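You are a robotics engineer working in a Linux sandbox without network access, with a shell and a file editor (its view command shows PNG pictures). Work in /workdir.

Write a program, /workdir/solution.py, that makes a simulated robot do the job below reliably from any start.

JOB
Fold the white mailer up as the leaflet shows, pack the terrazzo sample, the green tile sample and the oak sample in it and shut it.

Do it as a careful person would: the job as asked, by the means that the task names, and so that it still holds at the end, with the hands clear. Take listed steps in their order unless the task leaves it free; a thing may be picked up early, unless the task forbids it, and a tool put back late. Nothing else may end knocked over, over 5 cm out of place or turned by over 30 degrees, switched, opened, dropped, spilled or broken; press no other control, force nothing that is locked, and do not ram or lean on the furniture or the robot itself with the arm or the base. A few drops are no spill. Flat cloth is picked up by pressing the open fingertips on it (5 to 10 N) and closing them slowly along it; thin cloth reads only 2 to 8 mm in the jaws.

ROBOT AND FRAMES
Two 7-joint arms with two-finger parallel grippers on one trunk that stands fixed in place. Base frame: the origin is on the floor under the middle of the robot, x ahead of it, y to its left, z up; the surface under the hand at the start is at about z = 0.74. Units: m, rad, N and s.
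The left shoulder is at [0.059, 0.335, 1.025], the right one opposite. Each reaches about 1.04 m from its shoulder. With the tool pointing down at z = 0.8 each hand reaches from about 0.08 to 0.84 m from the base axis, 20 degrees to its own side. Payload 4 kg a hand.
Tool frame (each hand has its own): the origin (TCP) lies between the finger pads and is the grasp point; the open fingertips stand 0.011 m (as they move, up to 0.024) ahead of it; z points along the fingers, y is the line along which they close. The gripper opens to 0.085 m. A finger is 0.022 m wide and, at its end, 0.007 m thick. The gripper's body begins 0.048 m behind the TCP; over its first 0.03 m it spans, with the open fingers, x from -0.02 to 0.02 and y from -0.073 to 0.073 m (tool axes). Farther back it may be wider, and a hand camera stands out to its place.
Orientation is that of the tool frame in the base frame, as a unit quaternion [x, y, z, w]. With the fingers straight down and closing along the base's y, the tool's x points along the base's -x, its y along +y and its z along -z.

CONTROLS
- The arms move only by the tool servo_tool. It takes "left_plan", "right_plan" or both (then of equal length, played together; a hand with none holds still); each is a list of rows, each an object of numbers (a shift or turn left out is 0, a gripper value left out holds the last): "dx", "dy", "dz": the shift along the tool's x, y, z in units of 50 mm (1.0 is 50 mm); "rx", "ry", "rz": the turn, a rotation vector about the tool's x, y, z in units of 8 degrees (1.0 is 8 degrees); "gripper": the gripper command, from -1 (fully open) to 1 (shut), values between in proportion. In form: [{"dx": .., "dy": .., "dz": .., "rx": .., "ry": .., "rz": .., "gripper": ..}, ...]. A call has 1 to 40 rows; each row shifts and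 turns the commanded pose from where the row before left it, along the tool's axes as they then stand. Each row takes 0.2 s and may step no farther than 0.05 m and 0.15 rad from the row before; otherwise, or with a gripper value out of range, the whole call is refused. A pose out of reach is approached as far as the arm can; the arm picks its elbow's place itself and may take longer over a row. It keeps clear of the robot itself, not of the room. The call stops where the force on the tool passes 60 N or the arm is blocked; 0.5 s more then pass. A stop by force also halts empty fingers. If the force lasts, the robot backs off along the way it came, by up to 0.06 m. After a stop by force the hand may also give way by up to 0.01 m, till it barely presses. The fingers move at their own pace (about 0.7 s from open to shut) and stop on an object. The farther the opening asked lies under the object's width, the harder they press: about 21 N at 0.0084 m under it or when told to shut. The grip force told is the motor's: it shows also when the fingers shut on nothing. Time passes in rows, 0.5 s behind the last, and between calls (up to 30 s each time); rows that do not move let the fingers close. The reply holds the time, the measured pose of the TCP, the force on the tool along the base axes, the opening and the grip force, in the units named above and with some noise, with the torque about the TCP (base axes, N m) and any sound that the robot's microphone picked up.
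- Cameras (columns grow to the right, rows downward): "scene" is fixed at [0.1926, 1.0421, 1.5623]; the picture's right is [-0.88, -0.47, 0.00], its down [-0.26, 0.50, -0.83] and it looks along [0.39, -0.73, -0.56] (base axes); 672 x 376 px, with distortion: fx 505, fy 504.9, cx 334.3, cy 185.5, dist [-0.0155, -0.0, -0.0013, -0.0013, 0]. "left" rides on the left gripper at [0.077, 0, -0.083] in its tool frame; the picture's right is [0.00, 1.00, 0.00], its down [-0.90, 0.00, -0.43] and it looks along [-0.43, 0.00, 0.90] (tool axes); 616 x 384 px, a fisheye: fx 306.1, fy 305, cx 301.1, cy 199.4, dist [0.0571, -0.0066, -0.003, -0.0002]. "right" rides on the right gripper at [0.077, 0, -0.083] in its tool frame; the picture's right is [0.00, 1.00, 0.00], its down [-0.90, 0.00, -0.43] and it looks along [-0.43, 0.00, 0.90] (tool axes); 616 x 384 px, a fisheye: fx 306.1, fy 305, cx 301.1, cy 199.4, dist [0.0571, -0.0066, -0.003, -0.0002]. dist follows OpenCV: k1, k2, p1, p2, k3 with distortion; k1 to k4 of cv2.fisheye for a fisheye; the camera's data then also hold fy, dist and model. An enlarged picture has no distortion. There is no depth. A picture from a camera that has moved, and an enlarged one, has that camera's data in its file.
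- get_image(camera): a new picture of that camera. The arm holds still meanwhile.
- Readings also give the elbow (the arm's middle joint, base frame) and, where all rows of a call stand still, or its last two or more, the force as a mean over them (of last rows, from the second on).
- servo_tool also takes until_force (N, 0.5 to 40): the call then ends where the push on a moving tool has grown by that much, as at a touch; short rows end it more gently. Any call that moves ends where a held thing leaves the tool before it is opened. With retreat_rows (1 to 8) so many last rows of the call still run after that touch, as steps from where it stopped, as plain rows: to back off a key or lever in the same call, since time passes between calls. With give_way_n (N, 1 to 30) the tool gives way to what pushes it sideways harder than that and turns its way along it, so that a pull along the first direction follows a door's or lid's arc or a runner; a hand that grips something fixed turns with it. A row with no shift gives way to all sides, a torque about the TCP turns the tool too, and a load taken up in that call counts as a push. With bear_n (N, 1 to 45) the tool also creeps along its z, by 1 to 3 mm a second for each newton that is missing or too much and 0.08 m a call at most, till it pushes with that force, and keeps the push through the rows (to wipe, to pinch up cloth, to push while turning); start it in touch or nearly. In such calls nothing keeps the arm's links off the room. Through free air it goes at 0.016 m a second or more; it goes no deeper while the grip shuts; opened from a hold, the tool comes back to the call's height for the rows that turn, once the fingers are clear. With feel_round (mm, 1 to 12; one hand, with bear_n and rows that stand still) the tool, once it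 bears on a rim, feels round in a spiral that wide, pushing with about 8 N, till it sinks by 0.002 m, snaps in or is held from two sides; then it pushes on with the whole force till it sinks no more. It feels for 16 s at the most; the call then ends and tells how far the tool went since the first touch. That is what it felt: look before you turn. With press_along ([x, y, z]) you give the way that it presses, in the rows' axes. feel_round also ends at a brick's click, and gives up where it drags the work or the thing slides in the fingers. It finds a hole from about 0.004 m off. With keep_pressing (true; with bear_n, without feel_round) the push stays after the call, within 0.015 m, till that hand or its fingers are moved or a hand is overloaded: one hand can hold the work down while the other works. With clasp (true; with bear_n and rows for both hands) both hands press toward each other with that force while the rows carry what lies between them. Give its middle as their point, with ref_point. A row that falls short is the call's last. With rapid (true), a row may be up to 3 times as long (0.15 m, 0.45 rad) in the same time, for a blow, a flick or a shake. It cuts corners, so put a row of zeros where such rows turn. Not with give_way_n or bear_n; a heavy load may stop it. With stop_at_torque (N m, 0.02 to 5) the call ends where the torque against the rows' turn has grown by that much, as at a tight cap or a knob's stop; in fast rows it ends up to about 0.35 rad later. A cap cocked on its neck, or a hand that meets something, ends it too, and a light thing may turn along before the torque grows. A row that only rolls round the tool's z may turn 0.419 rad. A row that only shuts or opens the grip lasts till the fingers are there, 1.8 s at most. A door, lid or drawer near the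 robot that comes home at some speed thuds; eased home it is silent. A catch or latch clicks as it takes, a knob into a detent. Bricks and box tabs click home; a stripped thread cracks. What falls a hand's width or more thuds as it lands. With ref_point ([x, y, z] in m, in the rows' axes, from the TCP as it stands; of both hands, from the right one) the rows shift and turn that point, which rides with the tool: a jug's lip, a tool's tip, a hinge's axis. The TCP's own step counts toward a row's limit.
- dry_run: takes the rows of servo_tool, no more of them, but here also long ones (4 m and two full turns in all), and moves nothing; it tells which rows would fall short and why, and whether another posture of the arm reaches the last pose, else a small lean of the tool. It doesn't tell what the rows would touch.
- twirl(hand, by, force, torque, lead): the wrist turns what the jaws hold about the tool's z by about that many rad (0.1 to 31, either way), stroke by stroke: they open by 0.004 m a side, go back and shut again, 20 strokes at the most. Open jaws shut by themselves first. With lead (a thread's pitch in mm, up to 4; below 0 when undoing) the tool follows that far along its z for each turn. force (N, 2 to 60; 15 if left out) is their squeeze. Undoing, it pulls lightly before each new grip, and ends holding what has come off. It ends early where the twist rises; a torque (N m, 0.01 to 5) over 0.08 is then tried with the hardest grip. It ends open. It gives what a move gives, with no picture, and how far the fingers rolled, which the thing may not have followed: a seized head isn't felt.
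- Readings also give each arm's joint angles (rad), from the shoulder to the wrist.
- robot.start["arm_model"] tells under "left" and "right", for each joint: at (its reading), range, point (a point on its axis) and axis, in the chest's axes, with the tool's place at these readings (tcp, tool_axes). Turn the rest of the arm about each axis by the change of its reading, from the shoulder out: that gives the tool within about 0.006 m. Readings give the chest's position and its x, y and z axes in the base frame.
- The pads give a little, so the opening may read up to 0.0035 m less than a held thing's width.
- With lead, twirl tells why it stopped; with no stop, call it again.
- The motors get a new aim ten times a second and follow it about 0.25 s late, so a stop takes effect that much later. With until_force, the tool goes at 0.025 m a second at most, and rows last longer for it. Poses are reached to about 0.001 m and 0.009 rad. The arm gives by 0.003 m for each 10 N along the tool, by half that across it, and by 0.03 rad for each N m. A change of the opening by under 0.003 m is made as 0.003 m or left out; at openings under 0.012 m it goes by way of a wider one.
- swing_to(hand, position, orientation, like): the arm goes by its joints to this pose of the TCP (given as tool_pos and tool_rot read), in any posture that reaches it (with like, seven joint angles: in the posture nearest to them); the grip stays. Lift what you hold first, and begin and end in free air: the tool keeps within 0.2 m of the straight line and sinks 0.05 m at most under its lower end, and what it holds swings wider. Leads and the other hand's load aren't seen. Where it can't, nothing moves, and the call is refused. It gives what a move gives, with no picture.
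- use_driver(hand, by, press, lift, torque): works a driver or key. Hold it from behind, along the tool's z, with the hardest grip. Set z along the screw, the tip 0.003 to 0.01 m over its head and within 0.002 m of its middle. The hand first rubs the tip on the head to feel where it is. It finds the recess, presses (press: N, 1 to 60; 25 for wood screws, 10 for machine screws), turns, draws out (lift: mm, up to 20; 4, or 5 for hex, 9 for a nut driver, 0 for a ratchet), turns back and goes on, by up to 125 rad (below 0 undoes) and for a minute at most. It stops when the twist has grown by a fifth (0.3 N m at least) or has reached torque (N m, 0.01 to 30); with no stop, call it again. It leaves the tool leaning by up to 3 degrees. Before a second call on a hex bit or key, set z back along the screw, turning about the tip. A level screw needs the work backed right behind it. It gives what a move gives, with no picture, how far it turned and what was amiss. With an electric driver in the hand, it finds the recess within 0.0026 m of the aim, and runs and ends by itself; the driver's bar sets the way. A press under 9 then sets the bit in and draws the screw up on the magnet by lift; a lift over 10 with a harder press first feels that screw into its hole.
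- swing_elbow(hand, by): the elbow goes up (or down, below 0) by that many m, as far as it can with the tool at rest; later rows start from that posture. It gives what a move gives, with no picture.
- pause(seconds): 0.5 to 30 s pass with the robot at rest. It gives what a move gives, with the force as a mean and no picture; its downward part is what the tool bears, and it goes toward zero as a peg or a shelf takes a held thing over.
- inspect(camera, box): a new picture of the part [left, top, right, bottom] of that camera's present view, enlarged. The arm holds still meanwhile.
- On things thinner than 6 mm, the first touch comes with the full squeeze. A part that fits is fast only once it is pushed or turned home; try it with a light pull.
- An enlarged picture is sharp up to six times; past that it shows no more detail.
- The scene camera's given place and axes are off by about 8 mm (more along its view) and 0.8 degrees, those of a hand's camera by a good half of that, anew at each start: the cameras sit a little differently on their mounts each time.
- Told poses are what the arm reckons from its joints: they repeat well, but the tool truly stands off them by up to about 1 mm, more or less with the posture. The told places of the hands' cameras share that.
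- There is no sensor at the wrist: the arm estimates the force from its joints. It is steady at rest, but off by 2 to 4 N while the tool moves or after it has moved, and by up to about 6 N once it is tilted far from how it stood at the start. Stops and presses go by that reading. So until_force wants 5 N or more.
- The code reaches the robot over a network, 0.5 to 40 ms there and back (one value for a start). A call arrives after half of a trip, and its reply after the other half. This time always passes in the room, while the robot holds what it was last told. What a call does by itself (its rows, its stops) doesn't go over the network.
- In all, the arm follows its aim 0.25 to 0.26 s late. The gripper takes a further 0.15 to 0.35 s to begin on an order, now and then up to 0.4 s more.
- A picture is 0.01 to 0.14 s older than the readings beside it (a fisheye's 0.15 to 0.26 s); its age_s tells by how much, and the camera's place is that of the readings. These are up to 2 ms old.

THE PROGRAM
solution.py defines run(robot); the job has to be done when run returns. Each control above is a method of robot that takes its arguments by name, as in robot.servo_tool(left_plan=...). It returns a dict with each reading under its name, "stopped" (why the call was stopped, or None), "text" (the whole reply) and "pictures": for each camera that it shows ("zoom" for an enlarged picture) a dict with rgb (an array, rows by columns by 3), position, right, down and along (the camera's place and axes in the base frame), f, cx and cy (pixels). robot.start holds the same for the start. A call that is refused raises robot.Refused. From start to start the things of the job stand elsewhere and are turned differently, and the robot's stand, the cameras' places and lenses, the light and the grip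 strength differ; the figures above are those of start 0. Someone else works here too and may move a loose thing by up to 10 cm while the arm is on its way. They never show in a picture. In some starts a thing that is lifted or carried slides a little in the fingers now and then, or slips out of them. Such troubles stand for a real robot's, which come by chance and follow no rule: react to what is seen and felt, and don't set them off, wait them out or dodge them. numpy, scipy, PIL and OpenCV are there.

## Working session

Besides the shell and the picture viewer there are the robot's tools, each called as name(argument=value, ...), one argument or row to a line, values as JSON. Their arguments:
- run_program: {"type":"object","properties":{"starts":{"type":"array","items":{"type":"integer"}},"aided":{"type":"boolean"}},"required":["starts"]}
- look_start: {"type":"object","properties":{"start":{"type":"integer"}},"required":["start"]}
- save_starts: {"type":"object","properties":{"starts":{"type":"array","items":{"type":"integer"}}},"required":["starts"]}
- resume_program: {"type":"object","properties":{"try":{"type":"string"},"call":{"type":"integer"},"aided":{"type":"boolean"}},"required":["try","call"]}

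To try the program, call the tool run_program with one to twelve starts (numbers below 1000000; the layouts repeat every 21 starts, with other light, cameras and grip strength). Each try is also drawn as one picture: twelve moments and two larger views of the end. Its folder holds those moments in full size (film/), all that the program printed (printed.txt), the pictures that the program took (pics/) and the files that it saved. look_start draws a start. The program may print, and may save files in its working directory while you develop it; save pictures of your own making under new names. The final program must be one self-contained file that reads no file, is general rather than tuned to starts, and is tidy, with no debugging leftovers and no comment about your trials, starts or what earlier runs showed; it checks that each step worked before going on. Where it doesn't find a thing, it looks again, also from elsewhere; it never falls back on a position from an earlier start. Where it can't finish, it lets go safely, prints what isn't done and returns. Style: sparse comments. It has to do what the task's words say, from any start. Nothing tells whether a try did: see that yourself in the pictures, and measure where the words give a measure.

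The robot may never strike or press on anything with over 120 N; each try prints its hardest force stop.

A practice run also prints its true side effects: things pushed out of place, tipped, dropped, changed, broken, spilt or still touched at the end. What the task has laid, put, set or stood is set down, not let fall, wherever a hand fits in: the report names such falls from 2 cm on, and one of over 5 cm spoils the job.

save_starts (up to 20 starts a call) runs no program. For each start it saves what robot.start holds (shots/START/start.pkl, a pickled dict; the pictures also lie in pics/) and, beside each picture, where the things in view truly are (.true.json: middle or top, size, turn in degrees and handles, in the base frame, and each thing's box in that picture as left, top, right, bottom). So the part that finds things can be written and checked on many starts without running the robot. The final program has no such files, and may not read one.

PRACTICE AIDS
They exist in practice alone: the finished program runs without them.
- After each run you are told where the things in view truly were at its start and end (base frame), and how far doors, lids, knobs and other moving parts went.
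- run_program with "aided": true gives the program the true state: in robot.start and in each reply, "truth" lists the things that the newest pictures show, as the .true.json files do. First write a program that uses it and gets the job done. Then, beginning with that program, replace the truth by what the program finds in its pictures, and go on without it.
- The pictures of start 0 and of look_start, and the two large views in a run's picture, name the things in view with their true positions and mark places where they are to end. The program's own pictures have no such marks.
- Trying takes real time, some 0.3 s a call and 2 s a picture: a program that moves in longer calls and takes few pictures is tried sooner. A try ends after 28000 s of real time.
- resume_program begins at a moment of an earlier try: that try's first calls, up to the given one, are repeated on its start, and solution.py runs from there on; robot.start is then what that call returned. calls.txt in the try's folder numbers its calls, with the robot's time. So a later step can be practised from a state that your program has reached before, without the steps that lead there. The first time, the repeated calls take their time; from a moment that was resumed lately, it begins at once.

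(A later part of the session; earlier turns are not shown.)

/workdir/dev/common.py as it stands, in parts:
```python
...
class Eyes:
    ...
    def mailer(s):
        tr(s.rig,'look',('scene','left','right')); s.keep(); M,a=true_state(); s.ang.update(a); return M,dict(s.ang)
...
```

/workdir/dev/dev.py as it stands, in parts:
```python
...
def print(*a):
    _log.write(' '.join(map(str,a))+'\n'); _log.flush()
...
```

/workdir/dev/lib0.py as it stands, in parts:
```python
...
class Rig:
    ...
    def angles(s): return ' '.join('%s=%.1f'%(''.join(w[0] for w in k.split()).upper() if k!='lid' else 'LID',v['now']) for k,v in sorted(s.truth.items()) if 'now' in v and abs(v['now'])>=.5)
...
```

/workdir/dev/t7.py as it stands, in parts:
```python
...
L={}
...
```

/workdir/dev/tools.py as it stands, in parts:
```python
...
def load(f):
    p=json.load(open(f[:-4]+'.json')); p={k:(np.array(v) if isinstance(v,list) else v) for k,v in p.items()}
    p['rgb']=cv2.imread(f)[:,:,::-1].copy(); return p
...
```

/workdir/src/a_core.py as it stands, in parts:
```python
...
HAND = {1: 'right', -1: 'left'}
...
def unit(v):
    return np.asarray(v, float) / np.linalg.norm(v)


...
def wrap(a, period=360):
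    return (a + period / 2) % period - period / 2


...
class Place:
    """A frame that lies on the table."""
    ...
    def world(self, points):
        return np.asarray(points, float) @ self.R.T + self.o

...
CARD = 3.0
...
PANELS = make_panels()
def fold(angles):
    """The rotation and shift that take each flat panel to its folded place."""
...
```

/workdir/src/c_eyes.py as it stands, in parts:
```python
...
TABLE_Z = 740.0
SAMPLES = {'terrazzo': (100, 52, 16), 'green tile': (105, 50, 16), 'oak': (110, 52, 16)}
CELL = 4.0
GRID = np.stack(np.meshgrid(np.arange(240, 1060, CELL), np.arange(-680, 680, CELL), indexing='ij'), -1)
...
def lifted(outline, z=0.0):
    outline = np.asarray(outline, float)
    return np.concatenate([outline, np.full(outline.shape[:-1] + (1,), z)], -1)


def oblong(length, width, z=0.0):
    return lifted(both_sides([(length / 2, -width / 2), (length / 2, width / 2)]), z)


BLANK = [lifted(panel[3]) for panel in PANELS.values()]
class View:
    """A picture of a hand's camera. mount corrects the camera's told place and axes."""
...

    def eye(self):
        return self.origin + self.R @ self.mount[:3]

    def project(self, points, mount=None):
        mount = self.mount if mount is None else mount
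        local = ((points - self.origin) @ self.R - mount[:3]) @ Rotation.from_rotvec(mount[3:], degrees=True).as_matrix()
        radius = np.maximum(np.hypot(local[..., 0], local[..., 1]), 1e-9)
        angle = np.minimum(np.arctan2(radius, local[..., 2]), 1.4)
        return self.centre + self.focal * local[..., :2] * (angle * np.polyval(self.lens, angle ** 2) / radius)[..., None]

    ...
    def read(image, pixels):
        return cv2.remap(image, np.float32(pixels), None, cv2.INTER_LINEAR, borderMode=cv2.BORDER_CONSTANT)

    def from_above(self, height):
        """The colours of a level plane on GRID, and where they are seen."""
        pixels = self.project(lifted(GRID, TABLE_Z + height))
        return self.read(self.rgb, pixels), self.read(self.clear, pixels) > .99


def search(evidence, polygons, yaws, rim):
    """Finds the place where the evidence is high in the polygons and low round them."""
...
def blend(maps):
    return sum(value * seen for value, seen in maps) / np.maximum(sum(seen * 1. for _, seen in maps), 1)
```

View /workdir/tmp/a.png

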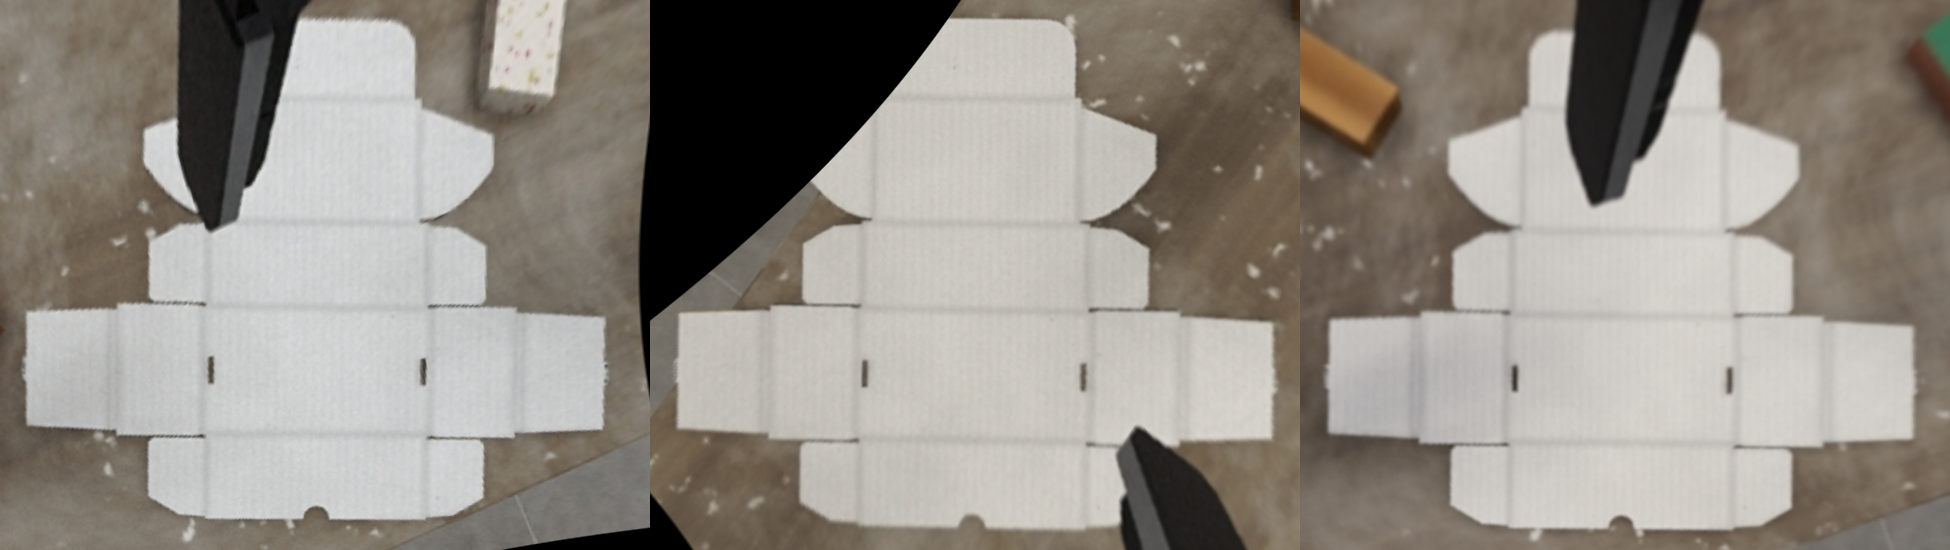

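```bash
cd /workdir && cat >> src/c_eyes.py <<'P'


def make_edges():
    """Points along the panels' outlines on both faces: panel, point, way out of the panel, face normal, is a cut."""
    rows = []
    flat = {name: np.float32(panel[3]) for name, panel in PANELS.items()}
    for index, (name, outline) in enumerate(flat.items()):
        middle = outline.mean(0)
        for a, b in zip(outline, np.roll(outline, -1, 0)):
            out = unit((b[1] - a[1], a[0] - b[0]))
            out *= np.sign(out @ (a - middle))
            count = int(np.linalg.norm(b - a) / 6)
            for t in (np.arange(count) + .5) / max(count, 1):
                p = a + t * (b - a)
                notch_or_tab = abs(p[0]) < 14 and p[1] < -120 or abs(p[1]) < 14 and abs(p[0]) > 236
                beyond = tuple(map(float, p + .6 * out))
                cut = all(cv2.pointPolygonTest(other, beyond, False) < 0 for other in flat.values())
                if not notch_or_tab:
                    rows += [(index, (*p, z), (*out, 0), (0, 0, face), cut) for z, face in ((0, -1), (CARD, 1))]
    return [np.array(column) for column in zip(*rows)]


EDGE_PANEL, EDGE_POINT, EDGE_OUT, EDGE_NORMAL, EDGE_CUT = make_edges()


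class Shape:
    """The mailer at a place, with its creases at some angles."""

    def __init__(self, place, angles):
        self.place, self.angles = place, angles
        frames = fold(angles).values()
        self.R = np.array([place.R @ R for R, _ in frames])
        self.t = np.array([place.world(t) for _, t in frames])
        self.points = self.turned(EDGE_POINT) + self.t[EDGE_PANEL]

    def turned(self, vectors):
        return np.einsum('nij,nj->ni', self.R[EDGE_PANEL], vectors)

    def polygons(self):
        return [(panel + (0, 0, CARD / 2)) @ R.T + t for panel, R, t in zip(BLANK, self.R, self.t)]

    def depth(self, eye, targets, own):
        """How far behind each target its ray meets another panel than its own."""
        nearest = np.full(len(targets), np.inf)
        for index, (panel, R, t) in enumerate(zip(BLANK, self.R, self.t)):
            start, ray = (eye - t) @ R, (targets - eye) @ R
            share = (CARD / 2 - start[2]) / (ray[:, 2] + 1e-9)
            offset = (start + share[:, None] * ray)[:, None] - panel
            side = np.roll(panel, -1, 0) - panel
            area = side[:, 0] * offset[..., 1] - side[:, 1] * offset[..., 0]
            inside = ((area >= 0).all(1) | (area <= 0).all(1)) & (share > 0) & (own != index)
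            nearest = np.minimum(nearest, np.where(inside, share, np.inf))
        return (nearest - 1) * np.linalg.norm(targets - eye, axis=1)

    def edges(self, view):
        """The outline points that show in a view: their numbers, pixels, and the pixel step out of the card."""
        eye, normal, out = view.eye(), self.turned(EDGE_NORMAL), self.turned(EDGE_OUT)
        sight = eye - self.points
        facing = (normal * sight).sum(1) / np.linalg.norm(sight, axis=1)
        pixels = view.project(self.points)
        which = np.flatnonzero((facing > .2) & (view.read(view.clear, pixels[None])[0] > .99))
        points, pixels, out, own = self.points[which], pixels[which], out[which], EDGE_PANEL[which]
        along = view.project(points + np.cross(normal[which], out)) - pixels
        step = along[:, ::-1] * (1, -1) / np.linalg.norm(along, axis=1, keepdims=True)
        step *= np.sign((step * (view.project(points + out) - pixels)).sum(1, keepdims=True))
        free = (self.depth(eye, points - 3 * out, own) > 0) & (self.depth(eye, points + 5 * out, own) > 1e6)
        return which[free], pixels[free], step[free]


def steps_across(view, pixels, step, window):
    """How much darker it gets at each offset along step; the offsets are half a pixel apart."""
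    offsets = np.arange(-window - 1.5, window + 1.6, .5)
    line = pixels[:, None] + offsets[:, None] * step[:, None]
    along = step[:, None, ::-1] * (1, -1)
    level = sum(view.read(view.level, line + k * along) for k in (-1.5, -.5, .5, 1.5)) / 4
    return offsets[3:-3], (level[:, :-6] + level[:, 1:-5] + level[:, 2:-4] - level[:, 4:-2] - level[:, 5:-1] - level[:, 6:]) / 3


def fit(views, shape, spreads, windows, calibrate=False):
    """Moves the mailer's outline onto the edges in the pictures. spreads tells how unsure each angle is."""
    names = list(spreads)
    mounts = {view.side: view.mount for view in views} if calibrate else {}
    x = np.r_[shape.place.x, shape.place.y, shape.place.yaw, [shape.angles.get(name, 0) for name in names]]
    count = len(x)
    prior = np.r_[x, np.zeros(6 * len(mounts))]
    spread = np.r_[15, 15, 5, [spreads[name] for name in names], [5, 5, 5, .6, .6, .6] * len(mounts)]
    x = np.concatenate([x, *mounts.values()])

    def shape_of(x):
        return Shape(Place(*x[:3], shape.place.z), {**shape.angles, **dict(zip(names, x[3:]))})

    for window in windows:
        now = shape_of(x)
        nudged = [shape_of(x + .1 * e).points for e in np.eye(len(x))[:count]]
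        slopes, misses, weights = [], [], []
        for view in views:
            which, pixels, step = now.edges(view)
            if not len(which):
                continue
            offsets, drop = steps_across(view, pixels, step, window)
            peak = np.clip((drop * np.exp(-.5 * (offsets / window) ** 2)).argmax(1), 1, len(offsets) - 2)
            a, b, c = (drop[np.arange(len(peak)), peak + k] for k in (-1, 0, 1))
            misses.append(offsets[peak] + np.clip(.25 * (c - a) / np.maximum(2 * b - a - c, 1e-6), -.5, .5))
            weights.append(np.clip(b / .15, 0, 1) ** 2)
            moved = [view.project(points[which]) for points in nudged]
            for side in mounts:
                moved += [view.project(now.points[which], view.mount + .1 * e * (side == view.side)) for e in np.eye(6)]
            slopes.append(((np.array(moved) - pixels) * step).sum(2).T / .1)
        if not slopes:
            return shape, 0
        slopes, misses, weights = map(np.concatenate, (slopes, misses, weights))
        change = np.zeros(len(x))
        for scale in np.geomspace(window, max(window / 6, .5), 5):
            w = weights / (1 + ((misses - slopes @ change) / scale) ** 2) / (3 * scale) ** 2
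            normal = slopes.T @ (slopes * w[:, None]) + np.diag(spread ** -2.)
            change = np.linalg.solve(normal, slopes.T @ (w * misses) + (prior - x) / spread ** 2)
        x = x + change
        for mount, value in zip(mounts.values(), x[count:].reshape(-1, 6)):
            mount[:] = value
    return shape_of(x), np.mean(weights * (abs(misses) < 1.2))


def table_edge(views):
    """Where the brown of the table begins, or None."""
    rise = []
    for view in views:
        rgb, seen = view.from_above(0)
        colour = np.log((rgb + 1) / view.white)
        seen &= (colour[..., 2] < -.25) & (abs(GRID[..., 1]) < 480)
        brown = colour[..., 0] - colour[..., 2]
        rise.append([np.median((brown[i:i + 5].mean(0) - brown[i - 5:i].mean(0))[columns]) if columns.sum() > 20 else 0
                     for i in range(5, 80) for columns in [seen[i - 5:i + 5].all(0)]])
    rise = np.max(rise, 0)
    return GRID[5 + rise.argmax(), 0, 0] - CELL / 2 if rise.max() > .06 else None


def likeness(name, colour):
    """From -1 to 1: how much colours, as logarithms of their share of white, are those of a sample."""
    red, green, blue = np.moveaxis(colour, -1, 0)
    return np.clip({'terrazzo': (green + .25) * 10,
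                    'green tile': (green - red - .1) * 12,
                    'oak': np.minimum((red - blue - .5) * 10, (red + .6) * 8)}[name], -1, 1)


class Eyes:
    def __init__(self, rig):
        self.rig = rig
        self.mounts = {side: np.zeros(6) for side in HAND}
        self.white = {}

    def views(self, sides=HAND):
        self.rig.pause(.5)
        views = [View(self.rig.picture(HAND[side]), side, self.mounts[side]) for side in sides]
        for view in views:
            if view.side not in self.white:
                rgb, seen = view.from_above(CARD)
                near = rgb[seen & (abs(GRID[..., 0] - 620) < 230) & (abs(GRID[..., 1]) < 380)]
                self.white[view.side] = np.median(near[near[:, 2] >= np.percentile(near[:, 2], 88)], 0)
            view.balance(self.white[view.side])
        return views

    @staticmethod
    def blank(views, calibrate=False):
        evidence = blend([(np.clip((rgb[..., 2] / view.white[2] - .8) * 10, -1, 1), seen)
                          for view in views for rgb, seen in [view.from_above(CARD)]])
        score, place = search(evidence, BLANK, range(0, 360, 3), 5)
        if score > .6:
            shape, match = fit(views, Shape(place, {}), {}, (12, 8, 4, 3, 2), calibrate)
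            return shape if match > .3 else None

    @staticmethod
    def sample(name, views, mailer=None, height=16):
        """The place of a sample whose top is at that height, or None. What the mailer covers is left out."""
        maps = []
        for view in views:
            pixels = view.project(lifted(GRID, TABLE_Z + height))
            value = likeness(name, np.log((view.read(view.rgb, pixels) + 1) / view.white))
            if mailer:
                value[view.read(view.covered(mailer.polygons()), pixels) > .5] = -1
            maps.append((value, view.read(view.clear, pixels) > .99))
        outline, evidence = [oblong(*SAMPLES[name][:2])], blend(maps)
        _, place = search(evidence, outline, range(0, 180, 9), 3)
        score, place = search(evidence, outline, place.yaw + np.arange(-6, 7, 1.5), 3)
        print('   sample', name, round(float(score), 2), place.x, place.y, place.yaw)  #dev
        return place if score > .62 else None
P
python3 - <<'P'
s=open('/workdir/src/c_eyes.py').read()
s=s.replace('''    def eye(self):''','''    def balance(self, white):
        self.white = white
        self.level = np.float32(self.rgb[..., 2] / white[2])

    def eye(self):''')
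s=s.replace('''    def from_above(self''','''    def covered(self, polygons):
        mask = np.zeros(self.rgb.shape[:2], np.uint8)
        for polygon in polygons:
            outline = np.linspace(polygon, np.roll(polygon, -1, 0), 4, endpoint=False, axis=1).reshape(-1, 3)
            cv2.fillPoly(mask, [np.round(self.project(outline)).astype(np.int32)], 1)
        return np.float32(cv2.dilate(mask, np.ones((3, 3))))

    def from_above(self''')
open('/workdir/src/c_eyes.py','w').write(s)
P
cat > dev/v4.py <<'P'
from chk import *
import json,time
from t7 import L
PO=json.load(open('/workdir/tmp/poses.json'))
class R0:
    def pause(s,t): pass
    def picture(s,c): return s.S['pictures'][c]
for n in range(21):
    r=R0(); r.S=pickle.load(open('/workdir/shots/%d/start.pkl'%n,'rb')); E=Eyes(r); V=E.views(); t=time.time()
    sh=E.blank(V,True); T=PO[str(n)]; P=sh.place; _,m=fit(V,sh,{},(2,))
    out=[n,np.round([P.x-T[0]*1000,P.y-T[1]*1000,wrap(P.yaw-np.degrees(T[2]))],1),'m%.2f'%m,E.mounts[1],E.mounts[-1],table_edge(V),'%.1fs'%(time.time()-t)]
    import chk; sc=[]; chk.print=lambda *a: sc.append(a[2])
    for k in SAMPLES:
        p=E.sample(k,V,sh); v=L[n].get(k+' sample')
        out.append('%s%.2f'%(k[0],sc[-1])+(str(np.round([p.x-v['centre'][0]*1000,p.y-v['centre'][1]*1000,wrap(p.yaw-v['yaw'],180)]).astype(int)) if p else '-'))
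    print(*out)
P
cd dev; python3 v4.py
```

```text
0 [ 1.   0.3 -0.1] m0.99 [-3.1  1.6 -2.6 -0.3  0.   0.1] [ 3.2  0.3 -1.7  0.4 -0.2 -0.2] 390.0 0.3s t0.94[ 1  2 -2] g0.93[-1  1  2] o0.86[ 1 -3 -2]
1 [-3.3 -2.7  0.2] m0.99 [3.7 1.1 1.5 0.2 0.1 0.4] [-3.9 -1.2 -0.5  0.4 -0.1 -0.1] 386.0 0.3s t0.86[-6 -5  1] g0.91[-2 -2  0] o0.91[-6 -4  0]
2 [-2.6  2.7  0.1] m0.99 [ 0.9  3.5  3.7 -0.2 -0.   0.5] [-0.6 -1.2 -9.3  0.4 -0.4 -0.1] 390.0 0.3s t0.88[-5  6 -4] g0.92[-3  5 -2] o0.92[-5  1  0]
3 [-5.  -0.2  0.1] m0.99 [-2.  -3.8  7.8 -0.2 -0.1  0.3] [ 1.9 -1.   3.4  0.5  0.2 -0.3] 434.0 0.3s t0.89[-9  0  0] g0.90[-5  5 -1] o0.90[-8 -1  2]
4 [-4.4  2.7  0.1] m0.99 [ 1.4 -1.4  5.3  0.3  0.1  0.1] [-1.   0.3 -3.   0.1 -0.2 -0. ] 386.0 0.3s t0.91[-5  7  0] g0.89[-4  7  1] o0.88[-4  4  1]
5 [-2.2  1.5 -0.4] m0.99 [ 1.4 -2.5  2.9 -0.4 -0.1  0.2] [-1.3  0.1  2.4  0.4  0.2 -0.2] 390.0 0.3s t0.85[-3  1  0] g0.93[-5  1  0] o0.91[ 0  1 -3]
6 [ 0.7 -3.1 -0.2] m0.98 [-1.1  2.  -6.   0.3  0.4 -0.1] [ 1.1  1.5 -2.3 -0.1 -0.4  0.1] 394.0 0.3s t0.91[ 0  1 -1] g0.93[ 1 -1 -2] o0.73[-2 -6 -2]
7 [-0.5  0.  -0.1] m0.99 [ 1.9 -1.   1.7 -0.3 -0.5  0.1] [-1.2  0.8 -1.5 -0.1 -0.2 -0.5] 390.0 0.3s t0.87[-1  1  2] g0.89[-4  0  0] o0.89[-4 -1 -4]
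8 [-9.3 -2.5  0. ] m0.99 [ 2.5 -2.2  5.2  0.5 -0.   0.1] [-2.3 -1.4  4.3  0.6 -0.2 -0.2] 430.0 0.3s t0.90[-12  -2   0] g0.89[-6 -3  1] o0.87[-13  -4   2]
9 [-0.3  3.3  0. ] m0.99 [ 0.7 -3.2 -5.6  0.3  0.5 -0.4] [-0.7  3.3  4.4 -0.1 -0.3 -0. ] 390.0 0.3s t0.74[-1  3  1] g0.92[-1  4 -4] o0.90[-5 -1  2]
10 [-1.3 -2.7  0.1] m0.98 [-0.2  0.7 -3.   0.2  0.2 -0.3] [-0.3 -0.8  3.7 -0.2  0.   0.3] 434.0 0.3s t0.91[-2 -2 -4] g0.91[-3  0  1] o0.75[-3 -5 -2]
11 [-0.7  1.6 -0. ] m0.98 [-0.9 -2.3  5.2 -0.1 -0.4  0.3] [ 1.6  1.7 -4.9 -0.3  0.2 -0.4] 438.0 0.3s t0.91[-2  4 -2] g0.93[ 0  2 -2] o0.76[-2 -3  0]
12 [ 1.9 -0.4 -0.1] m0.98 [ 0.6 -0.9  4.6  0.  -0.2  0.1] [-0.5  1.4 -5.5  0.8 -0.2 -0.2] 394.0 0.3s t0.90[0 2 3] g0.49- o0.90[ 4 -2  0]
13 [-1.8 -1.5 -0.2] m1.00 [ 0.5 -1.4  5.5  0.6  0.  -0.2] [-0.2 -1.6  1.8 -0.2 -0.2  0.2] 390.0 0.3s t0.90[-2 -1 -1] g0.93[-2  0  0] o0.92[ 0 -2 -2]
14 [-2.9  0.6  0.1] m1.00 [ 1.4 -0.1  3.   0.1  0.2  0.1] [-1.5 -1.3  0.8  0.1 -0.2  0.1] 426.0 0.3s t0.92[-2  2  2] g0.93[-5  3  0] o0.91[-7 -1  2]
15 [ 0.4 -2.1 -0.4] m0.99 [ 0.5  0.7  0.8  0.3  0.1 -0. ] [-0.5  1.3 -4.5  0.1 -0.2  0.1] 438.0 0.3s t0.92[-3 -4  0] g0.93[-3 -1  0] o0.89[ 0 -4  1]
16 [-0.1 -6.7 -0.6] m0.99 [ 0.1  4.  -5.3  0.3  0.2  0.5] [ 0.2  0.4 -4.9 -0.1 -0.1 -0.2] 438.0 0.3s t0.93[-2 -9 -1] g0.91[-2 -7  0] o0.91[ 0 -7 -2]
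17 [-0.5  1.2 -0.2] m0.99 [-2.1 -1.6  3.6  0.3 -0.6 -0.2] [ 1.3  0.4 -1.  -0.1  0.6  0.3] 382.0 0.3s t0.87[-4  1 -2] g0.33- o0.92[ 1 -1 -2]
18 [-8.1  1.2 -0.4] m0.99 [ 0.4 -0.8  4.9  0.2  0.2  0.6] [-0.3  0.2 -3.1  0.1  0.1 -0.3] 382.0 0.3s t0.90[-12   2   0] g0.92[-10   0  -2] o0.90[-7 -4 -2]
19 [-2.9  2.4  0.1] m1.00 [ 2.2 -1.3 -4.3 -0.1  0.1 -0.1] [-2.2  1.8  3.2  0.1  0.1 -0.1] 390.0 0.3s t0.89[-4  4 -2] g0.95[-1  3 -2] o0.81[-3  2 -2]
20 [-2.8 -6.4 -0.7] m0.99 [ 1.9 -1.9 -0.1 -0.6 -0.   0.1] [-2.2  0.4  3.1 -0.  -0.1 -0.3] 438.0 0.3s t0.90[-6 -7  1] g0.90[-6 -7  0] o0.87[-3 -7  0]
```

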